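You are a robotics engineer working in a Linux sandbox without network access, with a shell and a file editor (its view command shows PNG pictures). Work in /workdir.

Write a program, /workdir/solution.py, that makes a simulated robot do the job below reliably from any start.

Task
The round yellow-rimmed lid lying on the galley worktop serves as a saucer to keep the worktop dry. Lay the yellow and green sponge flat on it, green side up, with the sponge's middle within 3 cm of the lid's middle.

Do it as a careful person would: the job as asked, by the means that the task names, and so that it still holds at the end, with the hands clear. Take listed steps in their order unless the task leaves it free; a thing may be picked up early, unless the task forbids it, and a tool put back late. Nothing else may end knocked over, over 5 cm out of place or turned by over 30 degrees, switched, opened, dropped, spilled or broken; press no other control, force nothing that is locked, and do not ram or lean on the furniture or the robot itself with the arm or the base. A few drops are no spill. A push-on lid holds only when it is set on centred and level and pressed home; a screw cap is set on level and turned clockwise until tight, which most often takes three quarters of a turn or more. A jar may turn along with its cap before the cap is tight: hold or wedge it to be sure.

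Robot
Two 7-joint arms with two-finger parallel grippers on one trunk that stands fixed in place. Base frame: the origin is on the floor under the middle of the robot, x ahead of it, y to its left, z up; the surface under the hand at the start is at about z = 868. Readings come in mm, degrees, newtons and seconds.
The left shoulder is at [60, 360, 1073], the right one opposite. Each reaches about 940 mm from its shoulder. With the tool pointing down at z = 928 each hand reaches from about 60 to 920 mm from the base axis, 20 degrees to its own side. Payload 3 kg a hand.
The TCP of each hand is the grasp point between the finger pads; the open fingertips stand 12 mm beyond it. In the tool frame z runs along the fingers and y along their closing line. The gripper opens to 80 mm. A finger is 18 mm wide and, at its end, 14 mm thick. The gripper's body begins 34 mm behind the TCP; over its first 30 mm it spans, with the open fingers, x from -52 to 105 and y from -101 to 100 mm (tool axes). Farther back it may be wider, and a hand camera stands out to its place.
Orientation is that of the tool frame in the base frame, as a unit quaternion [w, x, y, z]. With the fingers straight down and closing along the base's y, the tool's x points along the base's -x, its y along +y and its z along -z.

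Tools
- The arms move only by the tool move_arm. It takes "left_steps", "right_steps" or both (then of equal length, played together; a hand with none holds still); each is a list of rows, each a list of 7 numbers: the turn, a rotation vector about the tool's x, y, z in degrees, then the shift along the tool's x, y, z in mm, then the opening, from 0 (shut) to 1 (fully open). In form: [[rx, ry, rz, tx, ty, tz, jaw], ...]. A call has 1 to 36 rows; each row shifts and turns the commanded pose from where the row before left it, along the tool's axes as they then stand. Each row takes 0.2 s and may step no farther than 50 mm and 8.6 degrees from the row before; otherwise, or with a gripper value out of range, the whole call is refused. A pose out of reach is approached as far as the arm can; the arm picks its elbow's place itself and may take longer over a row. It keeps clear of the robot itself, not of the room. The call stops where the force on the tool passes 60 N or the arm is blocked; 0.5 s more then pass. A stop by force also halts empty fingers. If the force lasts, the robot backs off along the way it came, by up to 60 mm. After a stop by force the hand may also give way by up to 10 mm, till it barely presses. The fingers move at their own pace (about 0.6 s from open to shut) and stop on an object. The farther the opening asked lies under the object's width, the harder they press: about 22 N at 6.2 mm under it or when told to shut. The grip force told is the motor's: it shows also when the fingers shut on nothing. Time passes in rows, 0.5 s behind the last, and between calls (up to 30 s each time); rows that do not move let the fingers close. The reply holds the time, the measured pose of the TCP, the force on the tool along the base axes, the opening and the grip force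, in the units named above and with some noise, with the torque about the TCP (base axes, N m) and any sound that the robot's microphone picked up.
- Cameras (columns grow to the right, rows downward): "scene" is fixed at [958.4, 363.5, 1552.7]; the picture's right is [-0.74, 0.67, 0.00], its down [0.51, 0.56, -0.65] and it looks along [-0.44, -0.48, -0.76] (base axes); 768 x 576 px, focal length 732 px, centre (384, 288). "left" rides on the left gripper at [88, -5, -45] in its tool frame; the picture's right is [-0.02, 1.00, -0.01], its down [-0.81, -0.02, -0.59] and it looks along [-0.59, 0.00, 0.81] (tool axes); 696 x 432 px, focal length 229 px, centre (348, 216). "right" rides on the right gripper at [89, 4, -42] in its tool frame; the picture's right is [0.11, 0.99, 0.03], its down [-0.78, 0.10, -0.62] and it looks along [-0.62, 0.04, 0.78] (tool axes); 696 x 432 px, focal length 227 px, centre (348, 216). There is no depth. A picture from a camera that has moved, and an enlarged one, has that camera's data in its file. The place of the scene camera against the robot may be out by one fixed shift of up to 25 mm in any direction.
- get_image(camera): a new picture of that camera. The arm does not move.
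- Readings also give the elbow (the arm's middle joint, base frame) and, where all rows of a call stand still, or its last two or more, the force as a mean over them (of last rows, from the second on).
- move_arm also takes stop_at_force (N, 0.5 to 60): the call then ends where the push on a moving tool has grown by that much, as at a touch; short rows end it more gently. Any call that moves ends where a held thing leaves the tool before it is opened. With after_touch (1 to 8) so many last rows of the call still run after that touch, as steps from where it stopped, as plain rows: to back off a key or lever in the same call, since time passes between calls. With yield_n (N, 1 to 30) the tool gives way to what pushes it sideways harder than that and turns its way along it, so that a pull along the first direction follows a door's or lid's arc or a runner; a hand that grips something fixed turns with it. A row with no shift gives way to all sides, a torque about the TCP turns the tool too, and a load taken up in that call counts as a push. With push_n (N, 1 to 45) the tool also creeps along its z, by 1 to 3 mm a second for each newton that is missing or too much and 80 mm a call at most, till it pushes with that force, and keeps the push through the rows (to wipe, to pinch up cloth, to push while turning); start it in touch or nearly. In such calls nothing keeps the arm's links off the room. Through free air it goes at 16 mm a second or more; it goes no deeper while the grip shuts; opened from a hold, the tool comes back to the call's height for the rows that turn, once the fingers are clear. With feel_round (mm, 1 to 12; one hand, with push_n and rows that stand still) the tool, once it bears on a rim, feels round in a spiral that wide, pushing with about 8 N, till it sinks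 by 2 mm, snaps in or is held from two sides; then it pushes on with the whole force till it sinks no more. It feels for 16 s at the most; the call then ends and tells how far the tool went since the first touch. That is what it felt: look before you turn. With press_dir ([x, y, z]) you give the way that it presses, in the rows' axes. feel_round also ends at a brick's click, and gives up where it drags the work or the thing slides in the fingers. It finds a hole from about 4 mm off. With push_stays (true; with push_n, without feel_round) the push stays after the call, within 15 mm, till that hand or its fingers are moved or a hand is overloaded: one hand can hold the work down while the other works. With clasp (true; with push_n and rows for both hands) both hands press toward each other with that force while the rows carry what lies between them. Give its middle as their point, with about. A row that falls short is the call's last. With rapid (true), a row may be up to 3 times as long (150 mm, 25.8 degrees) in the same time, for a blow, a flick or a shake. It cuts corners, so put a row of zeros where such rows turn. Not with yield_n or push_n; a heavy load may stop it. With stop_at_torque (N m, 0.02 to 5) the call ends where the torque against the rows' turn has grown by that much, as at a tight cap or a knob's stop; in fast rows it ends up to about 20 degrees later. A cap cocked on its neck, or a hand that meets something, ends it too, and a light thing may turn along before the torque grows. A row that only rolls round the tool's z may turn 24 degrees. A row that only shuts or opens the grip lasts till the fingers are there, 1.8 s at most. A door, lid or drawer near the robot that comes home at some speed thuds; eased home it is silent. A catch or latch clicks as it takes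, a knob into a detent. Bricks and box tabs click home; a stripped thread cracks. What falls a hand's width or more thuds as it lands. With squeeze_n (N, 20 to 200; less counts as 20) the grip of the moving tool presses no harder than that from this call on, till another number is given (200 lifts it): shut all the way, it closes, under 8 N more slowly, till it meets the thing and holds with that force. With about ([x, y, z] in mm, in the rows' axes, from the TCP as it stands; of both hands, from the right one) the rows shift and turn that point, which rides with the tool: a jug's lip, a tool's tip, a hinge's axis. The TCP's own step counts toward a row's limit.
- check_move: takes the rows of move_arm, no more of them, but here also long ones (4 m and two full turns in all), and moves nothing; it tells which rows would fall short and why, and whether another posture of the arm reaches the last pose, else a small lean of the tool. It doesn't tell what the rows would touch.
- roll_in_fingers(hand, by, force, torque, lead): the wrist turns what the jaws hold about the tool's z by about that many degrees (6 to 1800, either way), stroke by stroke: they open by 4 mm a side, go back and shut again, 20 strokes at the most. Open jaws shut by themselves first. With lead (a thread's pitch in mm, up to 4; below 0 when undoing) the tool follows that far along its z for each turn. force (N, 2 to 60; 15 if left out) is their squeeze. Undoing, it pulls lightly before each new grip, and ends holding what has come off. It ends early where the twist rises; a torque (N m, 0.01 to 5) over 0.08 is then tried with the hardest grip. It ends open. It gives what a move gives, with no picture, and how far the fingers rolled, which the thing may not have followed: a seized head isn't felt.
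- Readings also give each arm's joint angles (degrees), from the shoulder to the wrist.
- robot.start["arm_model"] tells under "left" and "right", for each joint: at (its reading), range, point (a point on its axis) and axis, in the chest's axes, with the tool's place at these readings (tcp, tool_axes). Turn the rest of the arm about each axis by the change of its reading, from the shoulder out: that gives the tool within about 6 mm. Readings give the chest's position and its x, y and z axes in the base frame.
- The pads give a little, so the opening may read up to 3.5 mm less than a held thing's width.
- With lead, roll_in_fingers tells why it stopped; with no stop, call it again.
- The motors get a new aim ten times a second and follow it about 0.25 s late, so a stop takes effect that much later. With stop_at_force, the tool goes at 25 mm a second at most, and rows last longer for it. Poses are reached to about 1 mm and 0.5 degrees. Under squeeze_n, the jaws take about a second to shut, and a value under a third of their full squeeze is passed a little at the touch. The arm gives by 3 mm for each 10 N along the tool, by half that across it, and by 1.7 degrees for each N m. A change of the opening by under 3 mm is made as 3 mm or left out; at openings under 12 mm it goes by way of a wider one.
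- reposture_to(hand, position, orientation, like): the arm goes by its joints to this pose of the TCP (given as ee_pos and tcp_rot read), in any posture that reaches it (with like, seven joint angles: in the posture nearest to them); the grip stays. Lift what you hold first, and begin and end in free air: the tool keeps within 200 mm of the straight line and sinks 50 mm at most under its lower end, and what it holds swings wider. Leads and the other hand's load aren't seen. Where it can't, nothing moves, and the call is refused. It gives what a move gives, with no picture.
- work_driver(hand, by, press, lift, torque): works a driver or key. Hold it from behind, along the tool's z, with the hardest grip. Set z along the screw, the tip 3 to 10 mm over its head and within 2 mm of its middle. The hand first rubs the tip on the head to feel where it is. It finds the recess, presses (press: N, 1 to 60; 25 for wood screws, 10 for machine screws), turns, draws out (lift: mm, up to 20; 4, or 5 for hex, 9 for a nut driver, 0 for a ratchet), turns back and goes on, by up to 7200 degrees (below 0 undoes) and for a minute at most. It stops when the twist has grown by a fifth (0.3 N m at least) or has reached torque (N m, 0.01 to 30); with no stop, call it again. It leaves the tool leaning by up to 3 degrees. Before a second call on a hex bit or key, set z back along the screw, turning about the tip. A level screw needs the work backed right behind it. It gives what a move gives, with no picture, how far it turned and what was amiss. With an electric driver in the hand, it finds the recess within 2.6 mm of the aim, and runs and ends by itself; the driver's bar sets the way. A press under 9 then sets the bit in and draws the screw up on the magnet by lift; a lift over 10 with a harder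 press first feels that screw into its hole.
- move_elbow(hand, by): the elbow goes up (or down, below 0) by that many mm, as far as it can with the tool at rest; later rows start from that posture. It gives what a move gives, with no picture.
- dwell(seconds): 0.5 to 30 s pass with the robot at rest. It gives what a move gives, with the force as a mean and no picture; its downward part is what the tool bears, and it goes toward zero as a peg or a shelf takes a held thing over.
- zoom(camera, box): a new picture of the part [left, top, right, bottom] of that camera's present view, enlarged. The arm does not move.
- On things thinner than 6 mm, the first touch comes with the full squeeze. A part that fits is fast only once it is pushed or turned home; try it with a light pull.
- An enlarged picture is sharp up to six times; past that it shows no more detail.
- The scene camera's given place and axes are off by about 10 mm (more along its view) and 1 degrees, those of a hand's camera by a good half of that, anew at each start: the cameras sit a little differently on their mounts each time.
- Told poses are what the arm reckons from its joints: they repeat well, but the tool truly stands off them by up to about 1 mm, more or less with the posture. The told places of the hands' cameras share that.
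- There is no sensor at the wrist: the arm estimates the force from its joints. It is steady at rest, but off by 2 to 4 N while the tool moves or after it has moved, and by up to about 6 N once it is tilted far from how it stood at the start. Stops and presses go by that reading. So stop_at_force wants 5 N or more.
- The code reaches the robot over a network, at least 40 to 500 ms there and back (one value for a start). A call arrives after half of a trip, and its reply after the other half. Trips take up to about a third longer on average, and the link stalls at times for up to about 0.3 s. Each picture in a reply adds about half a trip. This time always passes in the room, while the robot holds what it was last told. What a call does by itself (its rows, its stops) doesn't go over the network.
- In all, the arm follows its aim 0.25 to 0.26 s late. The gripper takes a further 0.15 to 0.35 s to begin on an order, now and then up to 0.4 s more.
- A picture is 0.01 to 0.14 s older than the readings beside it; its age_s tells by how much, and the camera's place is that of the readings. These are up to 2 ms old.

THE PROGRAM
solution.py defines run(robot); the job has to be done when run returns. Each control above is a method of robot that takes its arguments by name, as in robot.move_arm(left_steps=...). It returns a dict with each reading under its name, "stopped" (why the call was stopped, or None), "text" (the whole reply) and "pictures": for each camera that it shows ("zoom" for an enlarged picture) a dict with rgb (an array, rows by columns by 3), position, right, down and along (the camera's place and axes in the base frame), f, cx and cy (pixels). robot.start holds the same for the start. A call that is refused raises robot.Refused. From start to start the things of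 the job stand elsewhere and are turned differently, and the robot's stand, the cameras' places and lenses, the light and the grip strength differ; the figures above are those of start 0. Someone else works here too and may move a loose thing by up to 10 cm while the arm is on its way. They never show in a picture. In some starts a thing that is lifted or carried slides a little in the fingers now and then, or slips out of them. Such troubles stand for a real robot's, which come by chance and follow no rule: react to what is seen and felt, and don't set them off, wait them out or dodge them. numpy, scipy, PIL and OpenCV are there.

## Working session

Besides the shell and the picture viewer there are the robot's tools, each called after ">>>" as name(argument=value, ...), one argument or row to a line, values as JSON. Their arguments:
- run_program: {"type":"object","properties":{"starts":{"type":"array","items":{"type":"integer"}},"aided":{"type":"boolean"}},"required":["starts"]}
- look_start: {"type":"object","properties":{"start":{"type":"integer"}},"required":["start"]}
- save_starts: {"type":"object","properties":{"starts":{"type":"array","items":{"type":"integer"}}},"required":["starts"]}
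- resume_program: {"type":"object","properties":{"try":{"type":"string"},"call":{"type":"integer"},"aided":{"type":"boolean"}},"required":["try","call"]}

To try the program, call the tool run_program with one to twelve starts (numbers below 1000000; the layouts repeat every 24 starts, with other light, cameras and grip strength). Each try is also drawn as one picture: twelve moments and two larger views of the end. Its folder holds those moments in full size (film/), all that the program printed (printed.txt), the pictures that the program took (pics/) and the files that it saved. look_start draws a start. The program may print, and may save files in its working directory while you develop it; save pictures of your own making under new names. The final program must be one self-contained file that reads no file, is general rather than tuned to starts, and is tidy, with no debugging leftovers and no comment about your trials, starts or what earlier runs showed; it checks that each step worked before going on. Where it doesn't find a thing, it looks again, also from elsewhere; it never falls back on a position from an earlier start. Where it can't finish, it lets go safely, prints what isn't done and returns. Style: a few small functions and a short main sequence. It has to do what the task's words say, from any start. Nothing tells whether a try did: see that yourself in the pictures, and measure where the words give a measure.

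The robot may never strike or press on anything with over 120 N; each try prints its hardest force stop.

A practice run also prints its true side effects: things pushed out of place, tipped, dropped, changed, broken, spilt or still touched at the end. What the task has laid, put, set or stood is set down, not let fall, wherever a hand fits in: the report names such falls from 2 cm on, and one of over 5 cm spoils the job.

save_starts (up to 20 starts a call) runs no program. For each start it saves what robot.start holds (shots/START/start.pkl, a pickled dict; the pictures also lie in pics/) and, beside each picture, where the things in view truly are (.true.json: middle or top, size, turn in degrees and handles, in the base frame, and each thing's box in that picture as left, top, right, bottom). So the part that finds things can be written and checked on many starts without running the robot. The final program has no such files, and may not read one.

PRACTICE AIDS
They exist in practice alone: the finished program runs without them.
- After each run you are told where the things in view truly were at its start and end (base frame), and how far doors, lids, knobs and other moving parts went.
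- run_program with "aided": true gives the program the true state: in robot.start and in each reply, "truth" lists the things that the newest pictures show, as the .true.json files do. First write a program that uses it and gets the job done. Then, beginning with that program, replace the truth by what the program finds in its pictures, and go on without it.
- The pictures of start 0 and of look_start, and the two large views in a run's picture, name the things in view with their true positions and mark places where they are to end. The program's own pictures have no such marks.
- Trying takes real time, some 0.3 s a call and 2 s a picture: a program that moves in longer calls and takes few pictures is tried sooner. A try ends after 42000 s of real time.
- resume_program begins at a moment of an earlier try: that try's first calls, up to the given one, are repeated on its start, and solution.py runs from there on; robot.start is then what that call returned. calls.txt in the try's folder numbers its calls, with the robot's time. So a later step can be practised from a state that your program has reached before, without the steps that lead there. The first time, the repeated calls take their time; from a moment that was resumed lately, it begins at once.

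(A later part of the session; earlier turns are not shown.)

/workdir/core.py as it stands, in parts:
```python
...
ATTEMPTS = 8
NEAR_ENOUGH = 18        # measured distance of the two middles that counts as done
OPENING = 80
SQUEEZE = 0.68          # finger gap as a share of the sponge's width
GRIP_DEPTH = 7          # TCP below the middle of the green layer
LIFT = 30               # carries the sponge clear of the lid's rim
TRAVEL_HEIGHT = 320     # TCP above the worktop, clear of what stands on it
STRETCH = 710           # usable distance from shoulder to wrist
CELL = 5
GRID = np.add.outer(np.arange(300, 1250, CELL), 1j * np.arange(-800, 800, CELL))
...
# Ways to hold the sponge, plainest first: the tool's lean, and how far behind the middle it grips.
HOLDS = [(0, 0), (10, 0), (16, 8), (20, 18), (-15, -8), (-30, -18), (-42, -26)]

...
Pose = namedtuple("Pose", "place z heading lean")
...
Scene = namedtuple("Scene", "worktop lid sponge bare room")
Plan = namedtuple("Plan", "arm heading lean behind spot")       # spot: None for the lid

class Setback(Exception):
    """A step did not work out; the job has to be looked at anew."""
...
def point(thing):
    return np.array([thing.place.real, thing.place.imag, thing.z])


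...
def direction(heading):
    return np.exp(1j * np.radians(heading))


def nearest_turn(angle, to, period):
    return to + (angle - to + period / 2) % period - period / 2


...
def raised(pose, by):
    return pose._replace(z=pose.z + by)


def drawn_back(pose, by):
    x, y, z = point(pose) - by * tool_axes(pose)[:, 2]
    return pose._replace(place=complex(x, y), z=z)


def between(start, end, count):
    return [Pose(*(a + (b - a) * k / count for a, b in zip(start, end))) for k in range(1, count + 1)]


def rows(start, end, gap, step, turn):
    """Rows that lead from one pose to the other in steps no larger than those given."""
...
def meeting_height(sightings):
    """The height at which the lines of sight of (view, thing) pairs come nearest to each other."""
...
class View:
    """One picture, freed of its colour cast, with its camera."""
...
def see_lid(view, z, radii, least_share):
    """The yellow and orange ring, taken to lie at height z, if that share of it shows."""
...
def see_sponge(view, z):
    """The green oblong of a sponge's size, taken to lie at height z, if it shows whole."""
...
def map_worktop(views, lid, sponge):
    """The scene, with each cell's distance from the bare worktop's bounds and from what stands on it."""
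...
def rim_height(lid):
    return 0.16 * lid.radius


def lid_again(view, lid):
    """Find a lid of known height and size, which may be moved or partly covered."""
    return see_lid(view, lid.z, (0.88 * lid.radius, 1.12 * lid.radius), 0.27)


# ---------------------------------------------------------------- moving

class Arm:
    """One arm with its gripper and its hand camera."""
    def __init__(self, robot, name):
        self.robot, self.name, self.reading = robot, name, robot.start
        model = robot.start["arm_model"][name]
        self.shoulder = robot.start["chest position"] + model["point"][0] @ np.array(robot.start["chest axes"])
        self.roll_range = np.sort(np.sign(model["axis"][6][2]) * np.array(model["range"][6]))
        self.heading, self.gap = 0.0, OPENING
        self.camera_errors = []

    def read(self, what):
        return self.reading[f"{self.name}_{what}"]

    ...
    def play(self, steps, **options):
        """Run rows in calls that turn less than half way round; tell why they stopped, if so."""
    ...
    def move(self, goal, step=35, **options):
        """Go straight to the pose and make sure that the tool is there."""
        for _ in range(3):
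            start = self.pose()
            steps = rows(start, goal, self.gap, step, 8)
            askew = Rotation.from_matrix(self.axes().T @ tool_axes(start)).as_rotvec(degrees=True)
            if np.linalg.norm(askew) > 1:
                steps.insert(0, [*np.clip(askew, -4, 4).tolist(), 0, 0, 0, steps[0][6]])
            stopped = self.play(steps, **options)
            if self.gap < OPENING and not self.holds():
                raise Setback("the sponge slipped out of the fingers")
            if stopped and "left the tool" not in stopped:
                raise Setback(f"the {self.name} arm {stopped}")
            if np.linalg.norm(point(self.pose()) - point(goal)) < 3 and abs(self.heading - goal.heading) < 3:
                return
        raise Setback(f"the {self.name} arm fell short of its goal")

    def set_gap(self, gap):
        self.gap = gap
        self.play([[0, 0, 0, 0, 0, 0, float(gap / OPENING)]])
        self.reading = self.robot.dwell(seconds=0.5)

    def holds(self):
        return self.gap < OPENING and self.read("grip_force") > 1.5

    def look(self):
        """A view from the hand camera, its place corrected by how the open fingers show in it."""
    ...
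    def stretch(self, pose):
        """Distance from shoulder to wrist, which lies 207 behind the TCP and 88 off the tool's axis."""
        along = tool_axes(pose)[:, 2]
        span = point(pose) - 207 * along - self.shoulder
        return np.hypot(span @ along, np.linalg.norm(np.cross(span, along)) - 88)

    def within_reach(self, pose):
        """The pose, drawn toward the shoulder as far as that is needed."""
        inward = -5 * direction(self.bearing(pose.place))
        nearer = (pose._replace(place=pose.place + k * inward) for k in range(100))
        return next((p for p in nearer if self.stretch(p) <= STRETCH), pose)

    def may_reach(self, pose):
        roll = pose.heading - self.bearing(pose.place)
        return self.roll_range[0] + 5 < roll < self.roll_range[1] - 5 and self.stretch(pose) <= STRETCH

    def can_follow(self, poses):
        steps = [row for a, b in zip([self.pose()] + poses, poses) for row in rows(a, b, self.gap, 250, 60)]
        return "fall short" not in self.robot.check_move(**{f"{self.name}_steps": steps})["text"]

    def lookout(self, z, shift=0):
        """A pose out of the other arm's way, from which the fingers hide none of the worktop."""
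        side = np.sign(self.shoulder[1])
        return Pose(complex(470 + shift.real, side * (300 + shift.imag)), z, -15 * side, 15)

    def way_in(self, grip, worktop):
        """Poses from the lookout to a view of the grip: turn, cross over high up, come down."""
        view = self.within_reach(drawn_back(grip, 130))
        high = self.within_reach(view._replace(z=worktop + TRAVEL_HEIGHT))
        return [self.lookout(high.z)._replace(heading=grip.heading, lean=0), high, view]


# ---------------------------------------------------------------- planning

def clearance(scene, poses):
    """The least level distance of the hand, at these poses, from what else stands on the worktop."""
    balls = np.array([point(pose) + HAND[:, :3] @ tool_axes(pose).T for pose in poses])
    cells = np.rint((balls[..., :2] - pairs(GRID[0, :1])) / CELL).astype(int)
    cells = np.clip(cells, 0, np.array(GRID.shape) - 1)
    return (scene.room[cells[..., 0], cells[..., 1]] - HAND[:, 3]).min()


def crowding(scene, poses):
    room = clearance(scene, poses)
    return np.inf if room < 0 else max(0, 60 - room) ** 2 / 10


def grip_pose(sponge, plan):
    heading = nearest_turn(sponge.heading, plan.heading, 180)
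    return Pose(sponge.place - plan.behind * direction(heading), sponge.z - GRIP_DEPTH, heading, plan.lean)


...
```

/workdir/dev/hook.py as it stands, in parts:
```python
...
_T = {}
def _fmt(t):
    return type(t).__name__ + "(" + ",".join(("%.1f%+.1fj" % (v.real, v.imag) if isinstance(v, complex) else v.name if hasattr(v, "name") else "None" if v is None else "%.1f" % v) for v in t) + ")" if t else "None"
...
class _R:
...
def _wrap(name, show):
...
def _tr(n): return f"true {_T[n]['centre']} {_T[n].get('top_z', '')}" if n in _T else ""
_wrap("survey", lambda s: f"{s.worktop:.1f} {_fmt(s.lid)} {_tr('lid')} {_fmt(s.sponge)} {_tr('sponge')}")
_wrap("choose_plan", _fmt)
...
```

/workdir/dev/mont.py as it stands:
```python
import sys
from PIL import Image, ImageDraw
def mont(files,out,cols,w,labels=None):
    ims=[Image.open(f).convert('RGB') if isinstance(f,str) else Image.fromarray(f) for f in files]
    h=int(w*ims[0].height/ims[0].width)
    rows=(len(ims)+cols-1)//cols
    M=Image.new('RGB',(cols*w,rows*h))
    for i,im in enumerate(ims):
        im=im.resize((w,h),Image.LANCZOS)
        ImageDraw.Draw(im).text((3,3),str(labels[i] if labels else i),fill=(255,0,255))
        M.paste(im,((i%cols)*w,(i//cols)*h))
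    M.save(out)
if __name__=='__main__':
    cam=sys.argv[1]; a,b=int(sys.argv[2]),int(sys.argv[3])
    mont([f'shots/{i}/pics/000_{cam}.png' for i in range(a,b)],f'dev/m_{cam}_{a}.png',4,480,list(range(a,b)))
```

```bash
cd /workdir; cat > dev/pics.py <<'E'
import sys,glob; sys.path.insert(0,'/workdir/dev')
from mont import mont
f=[]
for a in sys.argv[1:]:
    d,cam,lo,hi=a.split(':'); f+=sorted(glob.glob(f'/workdir/runs/{d}/pics/*{cam}.png'))[int(lo):int(hi)]
mont(f,'/workdir/dev/t.png',4,420,[x.split('/')[-3][4:]+' '+x.split('/')[-1] for x in f])
E
python dev/pics.py 004_start20:left:1:5 004_start20:left:6:10 004_start21:left:2:6 004_start22:left:1:5 004_start22:left:6:10
```

```text
(no output)
```

View /workdir/dev/t.png

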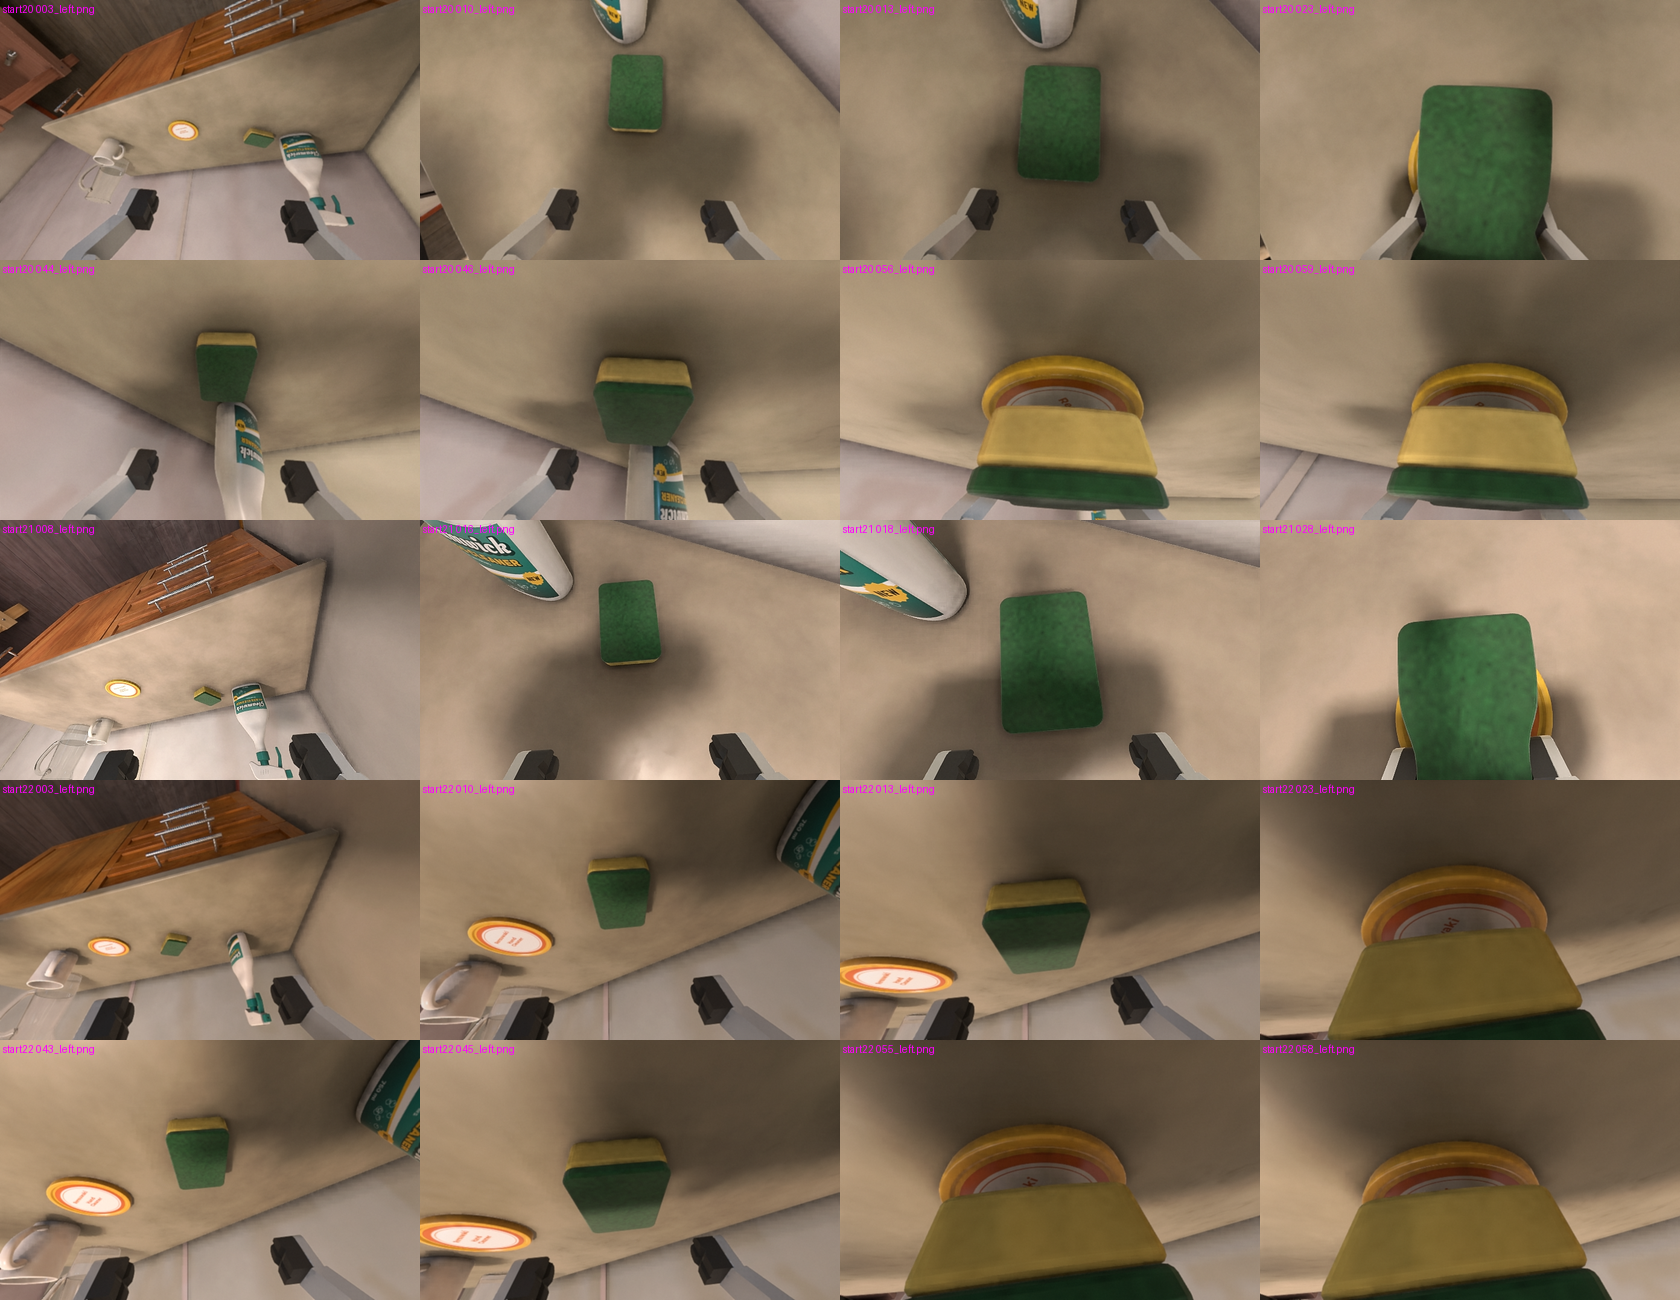

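```bash
cd /workdir; cat > dev/edit.py <<'E'
import re
class Src:
    def __init__(s,p='/workdir/core.py'): s.p=p; s.t=open(p).read()
    def rep(s,a,b):
        assert s.t.count(a)==1,(s.t.count(a),a); s.t=s.t.replace(a,b)
    def span(s,a,b,new):
        i=s.t.index(a); j=s.t.index(b,i) if b else len(s.t); s.t=s.t[:i]+new+s.t[j:]
    def save(s): open(s.p,'w').write(s.t)
E
python - <<'E'
import sys; sys.path.insert(0,'dev')
from edit import Src
s=Src()
s.rep("STRETCH = 710 ","VIEWING = 75            # the hand looks at the sponge from this far back\nSTRETCH = 712 ")
s.rep("HOLDS = [(0, 0), (10, 0), (16, 8), (20, 18), (-15, -8), (-30, -18), (-42, -26)]",
"HOLDS = [(0, 0), (10, 0), (16, 8), (19, 20), (-15, -8), (-30, -18), (-40, -24), (-47, -28)]\nSKEWS = (0, -10, 10)    # how far the fingers may stand askew to the sponge as they take it")
s.rep('"arm heading lean behind spot")       #','"arm heading lean behind skew spot")  #')
s.span("def lid_again","# ---------------------------------------------------------------- moving",'''def see_known_lid(view, lid):
    """Find a lid of known height and size, which may be moved or partly covered."""
    seen = see_lid(view, lid.z, (0.8 * lid.radius, 1.15 * lid.radius), 0.3)
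    if seen is None:
        return None
    # From close by, its size tells its distance better than its height does.
    scale = lid.radius / seen.radius if view.eye[2] - lid.z < 200 else 1
    eye = complex(*view.eye[:2])
    return lid._replace(place=eye + (seen.place - eye) * scale)


def see_both(view, lid):
    """The lid and the sponge, which lies on the worktop or on the lid, if one view shows both."""
    lid = see_known_lid(view, lid)
    sponge = lid and see_sponge(view, lid.z + 0.39 * lid.radius)
    if sponge and abs(sponge.place - lid.place) < lid.radius:
        sponge = see_sponge(view, sponge.z + rim_height(lid))
    return sponge and (lid, sponge)


''')
s.span("    def way_in","# ---------------------------------------------------------------- planning",'''    def way_to(self, pose, worktop):
        """The way from the lookout to a pose: turn, cross over high up, come down."""
        high = self.within_reach(pose._replace(z=worktop + TRAVEL_HEIGHT))
        return [self.lookout(high.z)._replace(heading=pose.heading, lean=0), high, pose]

    def standing_back(self, pose):
        return self.within_reach(drawn_back(pose, VIEWING))


''')
s.span("def grip_pose",None,'''def strain(arm, pose):
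    return max(0, arm.stretch(pose) - STRETCH + 25)


def beside(arm, scene, pose, by):
    """The pose shifted along the fingers' closing line, to the side with more room and reach."""
    sides = [pose._replace(place=pose.place + side * by * direction(pose.heading)) for side in (1j, -1j)]
    return arm.within_reach(max(sides, key=lambda p: min(clearance(scene, [p]), 80) - strain(arm, p) / 2))


def approach(arm, scene, aim):
    """The way to two places, side by side, from which the hand camera measures the sponge."""
    front = arm.standing_back(aim)
    return arm.way_to(beside(arm, scene, front, 60), scene.worktop) + [front]


def effort(arm, scene, aim):
    """A rating of the way to a pose at the sponge: small if plain, roomy and well in reach."""
    _, high, side, front = approach(arm, scene, aim)
    way = between(high, side, 2) + [front] + between(front, aim, 2)
    return crowding(scene, way) + strain(arm, aim) + 1.5 * abs(aim.lean) + abs(aim.heading) / 5


def grip_pose(sponge, plan):
    heading = nearest_turn(sponge.heading, plan.heading, 180)
    return Pose(sponge.place - plan.behind * direction(heading), sponge.z - GRIP_DEPTH, heading + plan.skew, plan.lean)


def set_downs(scene, plan, grip):
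    """Rated poses that lay the sponge flat on the plan's spot or on the lid, best first."""
    spot, rise = (scene.lid.place, rim_height(scene.lid)) if plan.spot is None else (plan.spot, 0)
    rated = []
    for heading in grip.heading + np.arange(-120, 121, 15):
        pose = Pose(spot - plan.behind * direction(heading), grip.z + rise, heading, grip.lean)
        way = between(raised(grip, LIFT), pose._replace(z=grip.z + LIFT), 5)
        if all(map(plan.arm.may_reach, [pose] + way)):
            rated.append((crowding(scene, way) + strain(plan.arm, pose) + abs(heading - grip.heading) / 10, pose))
    return sorted((r for r in rated if np.isfinite(r[0])), key=lambda r: r[0])


def best_possible(rated):
    """Of (rating, arm, poses, choice) entries, the best choice whose poses the arm can follow."""
    ranked = sorted((r for r in rated if np.isfinite(r[0])), key=lambda r: r[0])
    return next((choice for _, arm, poses, choice in ranked[:20] if arm.can_follow(poses)), None)


def plan_carry(arms, scene, spot):
    """The plainest and roomiest way for one arm to carry the sponge to the spot, if there is any."""
    rated = []
    for arm, half_turns, (lean, behind), skew in product(arms, range(-2, 3), HOLDS, SKEWS):
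        plan = Plan(arm, scene.sponge.heading + 180 * half_turns, lean, behind, skew, spot)
        grip = grip_pose(scene.sponge, plan)
        if arm.may_reach(grip) and arm.may_reach(raised(grip, LIFT)):
            rating = effort(arm, scene, grip) + 6 * abs(skew)
            way = approach(arm, scene, grip) + [grip, raised(grip, LIFT)]
            rated += [(rating + more, arm, way + [raised(pose, LIFT), pose], plan)
                      for more, pose in set_downs(scene, plan, grip)[:1]]
    return best_possible(rated)


def handy_spot(arms, scene, within):
    """The bare, roomy place near the sponge that these arms reach best, if not where it lies."""
    far = np.max([abs(GRID - complex(*arm.shoulder[:2])) for arm in arms], 0) + 2 * np.maximum(0, 180 - scene.room)
    away = abs(GRID - scene.sponge.place)
    good = (scene.bare > 70) & (abs(GRID - scene.lid.place) > scene.lid.radius + 70) & (away > 30) & (away < within)
    if not good.any():
        raise Setback("there is no free place to move the sponge to")
    return GRID[good][far[good].argmin()]


def plan_pull(arms, scene):
    """An arm, the pose in which its shut fingertips dent the sponge, and the shift to a handier place."""
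    arm = min(arms, key=lambda a: abs(scene.sponge.place - complex(*a.shoulder[:2])))
    shift = handy_spot([arm], scene, 110) - scene.sponge.place
    rated = []
    for heading, lean in product(range(-240, 241, 10), (0, -25, -40, -52)):
        touch = Pose(scene.sponge.place + 10 * shift / abs(shift), scene.sponge.z + 9, heading, lean)
        way = [raised(touch, LIFT), touch, touch._replace(place=touch.place + shift)]
        if all(map(arm.may_reach, way)):
            rating = effort(arm, scene, touch) + crowding(scene, way)
            rated.append((rating, arm, approach(arm, scene, touch) + way, (arm, touch, shift)))
    return best_possible(rated)


# ---------------------------------------------------------------- the job

def measure_lid(robot, views, guess):
    """The lid with its height, from two cameras that see it; the scene camera stands in for one."""
    def sighted(some):
        return [(view, lid) for view in some if (lid := see_lid(view, guess, (35, 95), 0.6))]

    sightings = sighted(views)
    if len(sightings) == 1:
        sightings += sighted([View(robot.get_image(camera="scene")["pictures"]["scene"])])
    if len(sightings) < 2:
        return None
    return see_lid(sightings[0][0], meeting_height(sightings), (45, 75), 0.6)


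def survey(robot, arms, height, lid):
    """Find lid and sponge from the lookouts, or from other places if they do not show there."""
    for shift in (0, -90j, 70 - 50j, -60 + 30j):
        for arm in arms:
            arm.move(arm.lookout(height, shift))
        views = [arm.look() for arm in arms]
        lid = lid or measure_lid(robot, views, height - TRAVEL_HEIGHT)
        sightings = [both for view in views if lid and (both := see_both(view, lid))]
        if sightings:
            means = (seen[0]._replace(place=np.mean([s.place for s in seen])) for seen in zip(*sightings))
            return map_worktop(views, *means)
    raise Setback("no sponge with its green side up is in sight" if lid else "the lid is not in sight")


def measure_sponge(arm, scene, aim):
    """Bring the hand before the sponge and find its place and height from two close views."""
    turned, high, *stops = approach(arm, scene, aim)
    arm.move(turned)
    arm.move(high)
    sightings = []
    for pose in stops:
        arm.move(pose)
        view = arm.look()
        seen = see_sponge(view, scene.sponge.z)
        if not seen or abs(seen.place - scene.sponge.place) > 30:
            raise Setback("the sponge is not where it was")
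        sightings.append((view, seen))
    z = meeting_height(sightings)
    first, second = (see_sponge(view, z) for view, _ in sightings)
    if abs(z - scene.sponge.z) > 15 or not (first and second) or abs(first.place - second.place) > 5:
        raise Setback("two views of the sponge disagree")
    return second


def pick_up(scene, plan):
    """Take the sponge across its width; give the pose in which it was taken."""
    arm = plan.arm
    sponge = measure_sponge(arm, scene, grip_pose(scene.sponge, plan))
    grip = grip_pose(sponge, plan)
    arm.move(drawn_back(grip, 40))
    arm.move(grip, 5, stop_at_force=9)
    arm.set_gap(SQUEEZE * sponge.width)
    if not arm.pinches():
        raise Setback("the fingers missed the sponge")
    arm.loaded = True
    return grip


def find_lid_again(arms, arm, scene):
    """The lid as the carrying hand or the other one sees it, or else as it shows from a step aside."""
    for watcher in sorted(arms, key=lambda a: a is not arm):
        if lid := see_known_lid(watcher.look(), scene.lid):
            return lid
    arm.move(beside(arm, scene, arm.pose(), 80), 20)
    if lid := see_known_lid(arm.look(), scene.lid):
        return lid
    raise Setback("the lid is no longer in sight")


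def carry(arms, scene, plan, grip):
    """Bring the sponge over its spot, following the lid if it has moved; give the pose to lay it in."""
    arm = plan.arm
    arm.move(raised(grip, LIFT), 10)
    for _ in range(4):
        here = grip._replace(place=arm.pose().place, heading=arm.heading)
        pose = best_possible((rating, arm, [raised(p, LIFT), p], p) for rating, p in set_downs(scene, plan, here))
        if pose is None:
            raise Setback("this arm has no clear way to the lid")
        over = pose._replace(z=grip.z + LIFT)
        arm.move(over, 20)
        lid = find_lid_again(arms, arm, scene) if plan.spot is None else scene.lid
        if abs(lid.place - scene.lid.place) < 12:
            arm.move(over, 20)
            return pose
        scene = scene._replace(lid=lid)
    raise Setback("the views of the lid disagree")


def lay_down(arm, pose):
    """Lower the sponge till it rests, and let go."""
    arm.play(rows(arm.pose(), raised(pose, -2), arm.gap, 4, 8), stop_at_force=8)
    arm.set_gap(OPENING)


def transfer(arms, scene, plan):
    """Carry the plan out; a sponge that cannot be delivered is laid back where it was."""
    arm = plan.arm
    grip = pick_up(scene, plan)
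    try:
        lay_down(arm, carry(arms, scene, plan, grip))
    finally:
        if arm.loaded and arm.pinches():
            arm.move(raised(grip, LIFT), 20)
            lay_down(arm, grip)


def pull(scene, arm, touch, shift):
    """Slide the sponge under the shut fingertips to where it can be gripped."""
    sponge = measure_sponge(arm, scene, touch)
    touch = raised(touch._replace(place=touch.place + sponge.place - scene.sponge.place), sponge.z - scene.sponge.z)
    arm.set_gap(14)
    arm.move(arm.within_reach(raised(touch, LIFT)))
    arm.move(arm.within_reach(touch), 5, stop_at_force=25)
    arm.move(touch._replace(place=touch.place + shift), 5, stop_at_force=25)
    arm.move(raised(arm.pose(), LIFT))


def withdraw(arm, worktop):
    """Open the fingers and take a lowered hand up and back, clear of everything."""
    if arm.gap < OPENING:
        arm.set_gap(OPENING)
    if arm.pose().z < worktop + 200:
        for pose in reversed(arm.way_to(arm.standing_back(arm.pose()), worktop)):
            arm.move(pose)


def advance(arms, scene):
    """Lay the sponge on the lid; failing that, bring it to where an arm can do so next."""
    try:
        if plan := plan_carry(arms, scene, None) or plan_carry(arms, scene, handy_spot(arms, scene, np.inf)):
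            transfer(arms, scene, plan)
        elif stroke := plan_pull(arms, scene):
            pull(scene, *stroke)
        else:
            raise Setback("no arm has a clear way to the sponge")
    finally:
        for arm in arms:
            withdraw(arm, scene.worktop)


def run(robot):
    arms = [Arm(robot, "left"), Arm(robot, "right")]
    height, lid = max(arm.pose().z for arm in arms) + 50, None
    for attempts_left in range(ATTEMPTS, -1, -1):
        try:
            scene = survey(robot, arms, height, lid)
            height, lid = scene.worktop + TRAVEL_HEIGHT, scene.lid
            off = abs(scene.sponge.place - lid.place)
            if off < NEAR_ENOUGH:
                print(f"Done: the sponge lies green side up on the lid, {off:.0f} mm from its middle.")
                return
            if attempts_left:
                advance(arms, scene)
        except (Setback, robot.Refused) as trouble:
            print(f"Setback: {trouble}.")
    print("Not done: the sponge is not seen lying green side up on the middle of the lid.")
''')
s.rep("self.heading, self.gap = 0.0, OPENING","self.heading, self.gap, self.loaded = 0.0, OPENING, False")
s.rep("if self.gap < OPENING and not self.holds():","if self.loaded and not self.pinches():")
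s.rep("        self.gap = gap\n","        self.gap, self.loaded = gap, False\n")
s.rep("""    def holds(self):
        return self.gap < OPENING and self""","""    def pinches(self):
        return self""")
s.rep("point(goal)) < 3 and","point(goal)) < 5 and")
s.save()
h=Src('/workdir/dev/hook.py')
h.span('_wrap("survey"',None,'''_n = [0]
def _sv(s):
    im = np.dstack([(s.room == 0) * 200, (s.bare > 0) * 120, np.minimum(s.room, 255)]).astype(np.uint8)
    for k, t in _T.items(): cv2.circle(im, (int((t["centre"][1] + 800) / 5), int((t["centre"][0] - 300) / 5)), 3, (255, 255, 255), -1)
    _n[0] += 1; cv2.imwrite(f"map{_n[0]}.png", im[::-1, ::-1, ::-1])
    import pickle; pickle.dump((s.worktop, tuple(s.lid), tuple(s.sponge), s.bare.astype(np.float32), s.room.astype(np.float32)), open(f"scene{_n[0]}.pkl", "wb"))
    return f"{s.worktop:.1f} {_fmt(s.lid)} {_tr('lid')} {_fmt(s.sponge)} {_tr('sponge')}"
_wrap("survey", _sv)
_wrap("plan_carry", _fmt)
_wrap("plan_pull", lambda r: r and (_fmt(r[1]), np.round(r[2])))
_wrap("measure_sponge", lambda r: _fmt(r) + _tr("sponge"))
_wrap("carry", _fmt)
_wrap("see_known_lid", lambda r: _fmt(r) + _tr("lid"))
_wrap("see_camera_error", lambda r: r if r is None else r.round(1))
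_run = run
def run(robot):
    _run(_R(robot))
''')
h.save()
E
cat core.py dev/hook.py > solution.py; python -c "import ast;ast.parse(open('solution.py').read())"; wc -l core.py
```

```text
632 core.py
```

>>> run_program(
  starts=[2,3,4,5,6,7,8,9,10,14,20,21],
  aided=true,
)

```text
start 2: the program ran to its end; ended at 52 s after 30 calls; force stops 0; side effects: none; picture: runs/005_start2/film.png
truly, at the start (base frame, mm): sponge middle [658.0, 232.0, 873.0]; lid middle [748.0, -44.0, 862.0], turned 92.0 degrees; mug middle [802.0, -261.0, 903.0], turned 135.0 degrees; spray bottle trigger middle [855.0, 463.0, 1083.0], turned to -0.0 degrees (shut 0.0, open 20.0); spray bottle middle [849.0, 427.0, 993.0], turned -100.0 degrees; top galley unit drawer middle [735.0, 272.0, 743.0], slid to 0.0 (shut 0.0, open 378.0); water jug middle [936.0, -405.0, 958.0], turned -132.0 degrees
truly, at the end (base frame, mm): sponge middle [748.0, -40.0, 882.0]; lid middle [748.0, -44.0, 862.0], turned 92.0 degrees; spray bottle trigger middle [855.0, 463.0, 1083.0], turned to -0.0 degrees (shut 0.0, open 20.0); mug middle [802.0, -261.0, 903.0], turned 135.0 degrees
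truly, parts that move: spray bottle trigger turns from 0 (shut) to 20 (open) degrees: -0 at the start, -0 to -0 on the way, -0 at the end; top galley unit drawer slides from 0 (shut) to 378 (open) mm: 0 at the start, 0 to 0 on the way, 0 at the end; second galley unit drawer slides from 0 (shut) to 378 (open) mm: 0 at the start, 0 to 0 on the way, 0 at the end; third galley unit drawer slides from 0 (shut) to 378 (open) mm: 0 at the start, 0 to 0 on the way, 0 at the end
Done: the sponge lies green side up on the lid, 6 mm from its middle.

start 3: the program ran to its end; ended at 39 s after 31 calls; force stops 0; side effects: none; picture: runs/005_start3/film.png
truly, at the start (base frame, mm): sponge middle [562.0, 210.0, 857.0]; lid middle [713.0, 62.0, 846.0], turned 97.0 degrees; mug middle [675.0, -161.0, 886.0], turned 130.0 degrees; spray bottle trigger middle [765.0, 562.0, 1039.0], turned to -0.0 degrees (shut 0.0, open 20.0); water jug middle [798.0, -285.0, 940.0], turned -66.0 degrees; spray bottle middle [792.0, 544.0, 960.0], turned -35.0 degrees; top galley unit drawer middle [675.0, 370.0, 729.0], slid to 0.0 (shut 0.0, open 371.0)
truly, at the end (base frame, mm): sponge middle [714.0, 59.0, 866.0]; lid middle [713.0, 62.0, 846.0], turned 97.0 degrees; mug middle [675.0, -161.0, 886.0], turned 130.0 degrees; water jug middle [798.0, -285.0, 940.0], turned -66.0 degrees; spray bottle trigger middle [765.0, 562.0, 1039.0], turned to -0.0 degrees (shut 0.0, open 20.0)
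truly, parts that move: spray bottle trigger turns from 0 (shut) to 20 (open) degrees: -0 at the start, -0 to -0 on the way, -0 at the end; top galley unit drawer slides from 0 (shut) to 371 (open) mm: 0 at the start, 0 to 0 on the way, 0 at the end; second galley unit drawer slides from 0 (shut) to 371 (open) mm: 0 at the start, 0 to 0 on the way, 0 at the end; third galley unit drawer slides from 0 (shut) to 371 (open) mm: 0 at the start, 0 to 0 on the way, 0 at the end
Done: the sponge lies green side up on the lid, 7 mm from its middle.

start 4: the program ran to its end; ended at 38 s after 30 calls; force stops 0; side effects: none; picture: runs/005_start4/film.png
truly, at the start (base frame, mm): sponge middle [758.0, 199.0, 950.0]; lid middle [802.0, -81.0, 938.0], turned 85.0 degrees; mug middle [823.0, -364.0, 982.0], turned 102.0 degrees
truly, at the end (base frame, mm): sponge middle [803.0, -85.0, 960.0]; lid middle [802.0, -81.0, 938.0], turned 85.0 degrees
truly, parts that move: spray bottle trigger turns from 0 (shut) to 20 (open) degrees: -0 at the start, -0 to -0 on the way, -0 at the end; top galley unit drawer slides from 0 (shut) to 409 (open) mm: 0 at the start, 0 to 0 on the way, 0 at the end; second galley unit drawer slides from 0 (shut) to 409 (open) mm: 0 at the start, 0 to 0 on the way, 0 at the end
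Done: the sponge lies green side up on the lid, 5 mm from its middle.

start 5: the program ran to its end; ended at 34 s after 30 calls; force stops 0; side effects: none; picture: runs/005_start5/film.png
truly, at the start (base frame, mm): sponge middle [685.0, 21.0, 868.0]; lid middle [721.0, -127.0, 857.0], turned 87.0 degrees; mug middle [596.0, -333.0, 897.0], turned 130.0 degrees; water jug middle [654.0, -569.0, 952.0], turned -139.0 degrees; spray bottle middle [898.0, 224.0, 981.0], turned -108.0 degrees; top galley unit drawer middle [738.0, 183.0, 740.0], slid to 0.0 (shut 0.0, open 372.0)
truly, at the end (base frame, mm): sponge middle [724.0, -125.0, 877.0]; lid middle [720.0, -129.0, 857.0], turned 86.0 degrees; mug middle [596.0, -333.0, 897.0], turned 130.0 degrees; water jug middle [654.0, -569.0, 952.0], turned -139.0 degrees
truly, parts that move: top galley unit drawer slides from 0 (shut) to 372 (open) mm: 0 at the start, 0 to 0 on the way, 0 at the end; spray bottle trigger turns from 0 (shut) to 20 (open) degrees: -0 at the start, -0 to -0 on the way, -0 at the end; second galley unit drawer slides from 0 (shut) to 372 (open) mm: 0 at the start, 0 to 0 on the way, 0 at the end; third galley unit drawer slides from 0 (shut) to 372 (open) mm: 0 at the start, 0 to 0 on the way, 0 at the end
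Done: the sponge lies green side up on the lid, 9 mm from its middle.

start 6: the program ran to its end; ended at 38 s after 30 calls; force stops 0; side effects: none; picture: runs/005_start6/film.png
truly, at the start (base frame, mm): sponge middle [791.0, 148.0, 884.0]; lid middle [767.0, -46.0, 873.0], turned 92.0 degrees; spray bottle trigger middle [900.0, 402.0, 1070.0], turned to -0.0 degrees (shut 0.0, open 20.0); mug middle [847.0, -257.0, 914.0], turned 177.0 degrees
truly, at the end (base frame, mm): sponge middle [765.0, -47.0, 893.0]; lid middle [766.0, -46.0, 873.0], turned 92.0 degrees
truly, parts that move: spray bottle trigger turns from 0 (shut) to 20 (open) degrees: -0 at the start, -0 to -0 on the way, -0 at the end; top galley unit drawer slides from 0 (shut) to 378 (open) mm: 0 at the start, 0 to 0 on the way, 0 at the end; second galley unit drawer slides from 0 (shut) to 378 (open) mm: 0 at the start, 0 to 0 on the way, 0 at the end; third galley unit drawer slides from 0 (shut) to 378 (open) mm: 0 at the start, 0 to 0 on the way, 0 at the end
Done: the sponge lies green side up on the lid, 2 mm from its middle.

start 7: the program ran to its end; ended at 39 s after 30 calls; force stops 0; side effects: none; picture: runs/005_start7/film.png
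truly, at the start (base frame, mm): sponge middle [719.0, 149.0, 900.0]; lid middle [772.0, 3.0, 889.0], turned 92.0 degrees; mug middle [755.0, -228.0, 930.0], turned 131.0 degrees; top galley unit drawer middle [758.0, 325.0, 767.0], slid to 0.0 (shut 0.0, open 385.0); spray bottle middle [872.0, 508.0, 1016.0], turned -98.0 degrees; water jug middle [925.0, -430.0, 986.0], turned -158.0 degrees
truly, at the end (base frame, mm): sponge middle [773.0, 5.0, 909.0]; lid middle [772.0, 3.0, 889.0], turned 92.0 degrees; mug middle [755.0, -228.0, 930.0], turned 131.0 degrees
truly, parts that move: top galley unit drawer slides from 0 (shut) to 385 (open) mm: 0 at the start, 0 to 0 on the way, 0 at the end; spray bottle trigger turns from 0 (shut) to 20 (open) degrees: -0 at the start, -0 to -0 on the way, -0 at the end; second galley unit drawer slides from 0 (shut) to 385 (open) mm: 0 at the start, 0 to 0 on the way, 0 at the end
Done: the sponge lies green side up on the lid, 5 mm from its middle.

start 8: the program ran to its end; ended at 59 s after 46 calls; force stops 0; side effects: none; picture: runs/005_start8/film.png
truly, at the start (base frame, mm): sponge middle [761.0, 245.0, 838.0]; lid middle [778.0, -82.0, 827.0], turned 85.0 degrees; mug middle [746.0, -347.0, 867.0], turned 157.0 degrees; water jug middle [769.0, -570.0, 920.0], turned -110.0 degrees; top galley unit drawer middle [806.0, 221.0, 713.0], slid to 0.0 (shut 0.0, open 364.0)
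truly, at the end (base frame, mm): sponge middle [781.0, -79.0, 847.0]; lid middle [779.0, -82.0, 827.0], turned 85.0 degrees; mug middle [746.0, -347.0, 867.0], turned 157.0 degrees
truly, parts that move: top galley unit drawer slides from 0 (shut) to 364 (open) mm: 0 at the start, 0 to 0 on the way, 0 at the end; spray bottle trigger turns from 0 (shut) to 20 (open) degrees: -0 at the start, -0 to -0 on the way, -0 at the end; second galley unit drawer slides from 0 (shut) to 364 (open) mm: 0 at the start, 0 to 0 on the way, 0 at the end; third galley unit drawer slides from 0 (shut) to 364 (open) mm: 0 at the start, 0 to 0 on the way, 0 at the end
Setback: the left arm stopped in row 8 (left hand): the force on the tool changed by as much as was asked; the commanded pose now lies on the row's line, as far along as the tool got.
Done: the sponge lies green side up on the lid, 8 mm from its middle.

start 9: the program ran to its end; ended at 42 s after 31 calls; force stops 0; side effects: none; picture: runs/005_start9/film.png
truly, at the start (base frame, mm): sponge middle [600.0, 125.0, 874.0]; lid middle [741.0, 38.0, 863.0], turned 94.0 degrees; mug middle [625.0, -159.0, 904.0], turned 125.0 degrees; water jug middle [770.0, -426.0, 958.0], turned -122.0 degrees; spray bottle trigger middle [789.0, 559.0, 1087.0], turned to -0.0 degrees (shut 0.0, open 20.0); spray bottle middle [797.0, 522.0, 995.0], turned -77.0 degrees; top galley unit drawer middle [716.0, 348.0, 746.0], slid to 0.0 (shut 0.0, open 373.0)
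truly, at the end (base frame, mm): sponge middle [742.0, 35.0, 883.0]; lid middle [741.0, 38.0, 863.0], turned 94.0 degrees; mug middle [625.0, -159.0, 904.0], turned 125.0 degrees; water jug middle [770.0, -426.0, 958.0], turned -122.0 degrees; spray bottle trigger middle [789.0, 559.0, 1087.0], turned to -0.0 degrees (shut 0.0, open 20.0)
truly, parts that move: spray bottle trigger turns from 0 (shut) to 20 (open) degrees: -0 at the start, -0 to -0 on the way, -0 at the end; top galley unit drawer slides from 0 (shut) to 373 (open) mm: 0 at the start, 0 to 0 on the way, 0 at the end; second galley unit drawer slides from 0 (shut) to 373 (open) mm: 0 at the start, 0 to 0 on the way, 0 at the end
Done: the sponge lies green side up on the lid, 6 mm from its middle.

start 10: the program ran to its end; ended at 41 s after 30 calls; force stops 0; side effects: none; picture: runs/005_start10/film.png
truly, at the start (base frame, mm): sponge middle [861.0, 44.0, 958.0]; lid middle [779.0, -93.0, 946.0], turned 85.0 degrees; mug middle [701.0, -379.0, 991.0], turned 174.0 degrees; water jug middle [753.0, -559.0, 1050.0], turned -157.0 degrees
truly, at the end (base frame, mm): sponge middle [778.0, -91.0, 968.0]; lid middle [779.0, -93.0, 946.0], turned 85.0 degrees; mug middle [701.0, -379.0, 991.0], turned 174.0 degrees; water jug middle [753.0, -559.0, 1050.0], turned -157.0 degrees
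truly, parts that move: spray bottle trigger turns from 0 (shut) to 20 (open) degrees: -0 at the start, -0 to -0 on the way, -0 at the end; top galley unit drawer slides from 0 (shut) to 410 (open) mm: 0 at the start, 0 to 0 on the way, 0 at the end; second galley unit drawer slides from 0 (shut) to 410 (open) mm: 0 at the start, 0 to 0 on the way, 0 at the end
Done: the sponge lies green side up on the lid, 5 mm from its middle.

start 14: the program ran to its end; ended at 54 s after 33 calls; force stops 0; side effects: none; picture: runs/005_start14/film.png
truly, at the start (base frame, mm): sponge middle [930.0, 82.0, 977.0]; lid middle [760.0, -67.0, 965.0], turned 88.0 degrees; mug middle [827.0, -374.0, 1011.0], turned 115.0 degrees
truly, at the end (base frame, mm): sponge middle [759.0, -65.0, 987.0]; lid middle [760.0, -68.0, 965.0], turned 88.0 degrees
truly, parts that move: spray bottle trigger turns from 0 (shut) to 20 (open) degrees: -0 at the start, -0 to -0 on the way, -0 at the end; top galley unit drawer slides from 0 (shut) to 423 (open) mm: 0 at the start, 0 to 0 on the way, 0 at the end; second galley unit drawer slides from 0 (shut) to 423 (open) mm: 0 at the start, 0 to 0 on the way, 0 at the end
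Done: the sponge lies green side up on the lid, 5 mm from its middle.

start 20: the program ran to its end; ended at 40 s after 30 calls; force stops 0; side effects: none; picture: runs/005_start20/film.png
truly, at the start (base frame, mm): sponge middle [865.0, 363.0, 935.0]; lid middle [786.0, 80.0, 923.0], turned 97.0 degrees; mug middle [818.0, -265.0, 967.0], turned 82.0 degrees
truly, at the end (base frame, mm): sponge middle [785.0, 76.0, 945.0]; lid middle [786.0, 80.0, 923.0], turned 97.0 degrees; mug middle [818.0, -265.0, 967.0], turned 82.0 degrees
truly, parts that move: spray bottle trigger turns from 0 (shut) to 20 (open) degrees: -0 at the start, -0 to -0 on the way, -0 at the end; top galley unit drawer slides from 0 (shut) to 405 (open) mm: 0 at the start, 0 to 0 on the way, 0 at the end; second galley unit drawer slides from 0 (shut) to 405 (open) mm: 0 at the start, 0 to 0 on the way, 0 at the end
Done: the sponge lies green side up on the lid, 7 mm from its middle.

start 21: the program ran to its end; ended at 50 s after 33 calls; force stops 0; side effects: none; picture: runs/005_start21/film.png
truly, at the start (base frame, mm): sponge middle [939.0, 144.0, 969.0]; lid middle [770.0, -135.0, 957.0], turned 91.0 degrees
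truly, at the end (base frame, mm): sponge middle [772.0, -135.0, 979.0]; lid middle [770.0, -135.0, 957.0], turned 91.0 degrees
truly, parts that move: spray bottle trigger turns from 0 (shut) to 20 (open) degrees: -0 at the start, -0 to -0 on the way, -0 at the end; top galley unit drawer slides from 0 (shut) to 414 (open) mm: 0 at the start, 0 to 0 on the way, 0 at the end; second galley unit drawer slides from 0 (shut) to 414 (open) mm: 0 at the start, 0 to 0 on the way, 0 at the end
Done: the sponge lies green side up on the lid, 4 mm from its middle.
```

```bash
cd /workdir; head -18 runs/005_start8/log.txt | cut -c1-190; for i in 2 3 4 5 6 7 8 9 10 14 20 21; do echo $i $(grep -E '^(plan_|measure_sp)' runs/005_start$i/log.txt | cut -d' ' -f2-); done; python -c "
import sys,glob; sys.path.insert(0,'dev')
from mont import mont
S=[2,3,4,5,6,7,8,9,10,14,20,21]
mont([f'runs/005_start{i}/map1.png' for i in S],'dev/t.png',4,400,S)"
```

```text
mv 1.7 l [470, 300, 1107] gap 80.0 0.0 Fz -0.2 j [8, -33, 0, 150, 2, 49, -9] el [-43, 375, 1382]  
mv 3.9 r [470, -300, 1107] gap 80.0 0.1 Fz 2.4 j [10, -33, -2, 150, 1, 49, -8] el [-42, -381, 1383]  
see_camera_error None
see_camera_error [-10.4  -1.8  13.8]
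see_known_lid Lid(770.0-76.0j,824.0,55.2)true [778.0, -82.0, 827.0] 
see_known_lid Lid(782.9-76.2j,824.0,55.2)true [778.0, -82.0, 827.0] 
survey 819.6 Lid(776.5-76.1j,824.0,55.2) true [778.0, -82.0, 827.0]  Sponge(761.1+251.1j,845.6,102.6,83.5,58.0) true [761.0, 245.0, 838.0] 852.0
plan_carry Plan(left,-77.4,19.0,20.0,0.0,None)
mv 7.0 l [470, 301, 1140] gap 80.0 0.0 Fz -0.4 j [21, -26, -11, 135, -5, 71, -65] el [2, 399, 1392]  
mv 9.0 l [693, 281, 1141] gap 80.0 0.0 Fz 0.4 j [19, 11, -18, 96, 23, 70, -84] el [200, 339, 1367]  
mv 11.0 l [693, 281, 910] gap 80.0 0.1 Fz 0.9 j [17, 26, -14, 110, 36, 45, -99] el [266, 317, 1323]  
see_camera_error None
mv 12.2 l [751, 296, 909] gap 80.0 0.1 Fz 1.0 j [14, 35, -14, 95, 35, 51, -97] el [304, 321, 1286]  
see_camera_error None
measure_sponge Sponge(758.8+241.4j,839.6,102.7,93.1,59.9)true [761.0, 245.0, 838.0] 852.0
mv 13.4 l [752, 273, 870] gap 80.0 0.0 Fz 0.6 j [14, 39, -12, 95, 36, 47, -97] el [316, 312, 1270]  
mv 15.8 l [754, 262, 837] gap 80.0 0.0 Fz 1.2 j [15, 43, -12, 94, 38, 45, -98] el [328, 304, 1251] stopped in row 8 (left hand): the force on the tool changed by as much as was asked; the co
mv 17.1 l [749, 286, 908] gap 80.0 0.0 Fz 0.8 j [15, 35, -14, 96, 35, 50, -97] el [302, 317, 1288]  
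2 Plan(left,-65.4,10.0,0.0,0.0,None) Sponge(658.8+229.6j,882.5,114.4,95.7,63.0)true [658.0, 232.0, 873.0] 888.0
3 Plan(left,79.4,0.0,0.0,0.0,None) Sponge(562.7+209.7j,867.0,78.9,91.8,62.0)true [562.0, 210.0, 857.0] 872.0
4 Plan(left,76.0,19.0,20.0,0.0,None) Sponge(758.8+198.9j,960.9,76.0,104.9,67.5)true [758.0, 199.0, 950.0] 966.0
5 Plan(right,-30.7,0.0,0.0,0.0,None) Sponge(686.8+19.5j,877.7,148.7,92.6,62.1)true [685.0, 21.0, 868.0] 882.0
6 Plan(left,13.1,16.0,8.0,0.0,None) Sponge(794.1+149.9j,893.3,13.7,97.5,63.3)true [791.0, 148.0, 884.0] 899.0
7 Plan(left,-36.2,10.0,0.0,0.0,None) Sponge(718.7+148.2j,911.5,145.0,95.9,62.9)true [719.0, 149.0, 900.0] 915.0
8 Plan(left,-77.4,19.0,20.0,0.0,None) Sponge(758.8+241.4j,839.6,102.7,93.1,59.9)true [761.0, 245.0, 838.0] 852.0 Plan(left,-77.6,19.0,20.0,0.0,None) Sponge(760.8+243.0j,846.9,102.7,92.7,59.8)true [761.0, 245.0, 838.0] 852.0
9 Plan(right,-51.1,-47.0,-28.0,0.0,None) Sponge(597.8+126.7j,886.5,129.8,91.0,61.7)true [600.0, 125.0, 874.0] 889.0
10 Plan(left,-4.8,19.0,20.0,0.0,None) Sponge(859.7+43.6j,969.3,174.1,104.1,68.3)true [861.0, 44.0, 958.0] 975.0
14 Plan(left,-221.6,-40.0,-24.0,10.0,None) Sponge(931.4+81.4j,988.3,137.2,103.6,70.6)true [930.0, 82.0, 977.0] 994.0
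20 Plan(left,59.6,19.0,20.0,0.0,None) Sponge(866.1+364.7j,947.9,59.0,109.2,66.0)true [865.0, 363.0, 935.0] 951.0
21 Plan(left,-152.2,-47.0,-28.0,0.0,None) Sponge(941.0+146.0j,981.9,27.2,100.5,68.6)true [939.0, 144.0, 969.0] 985.0
```

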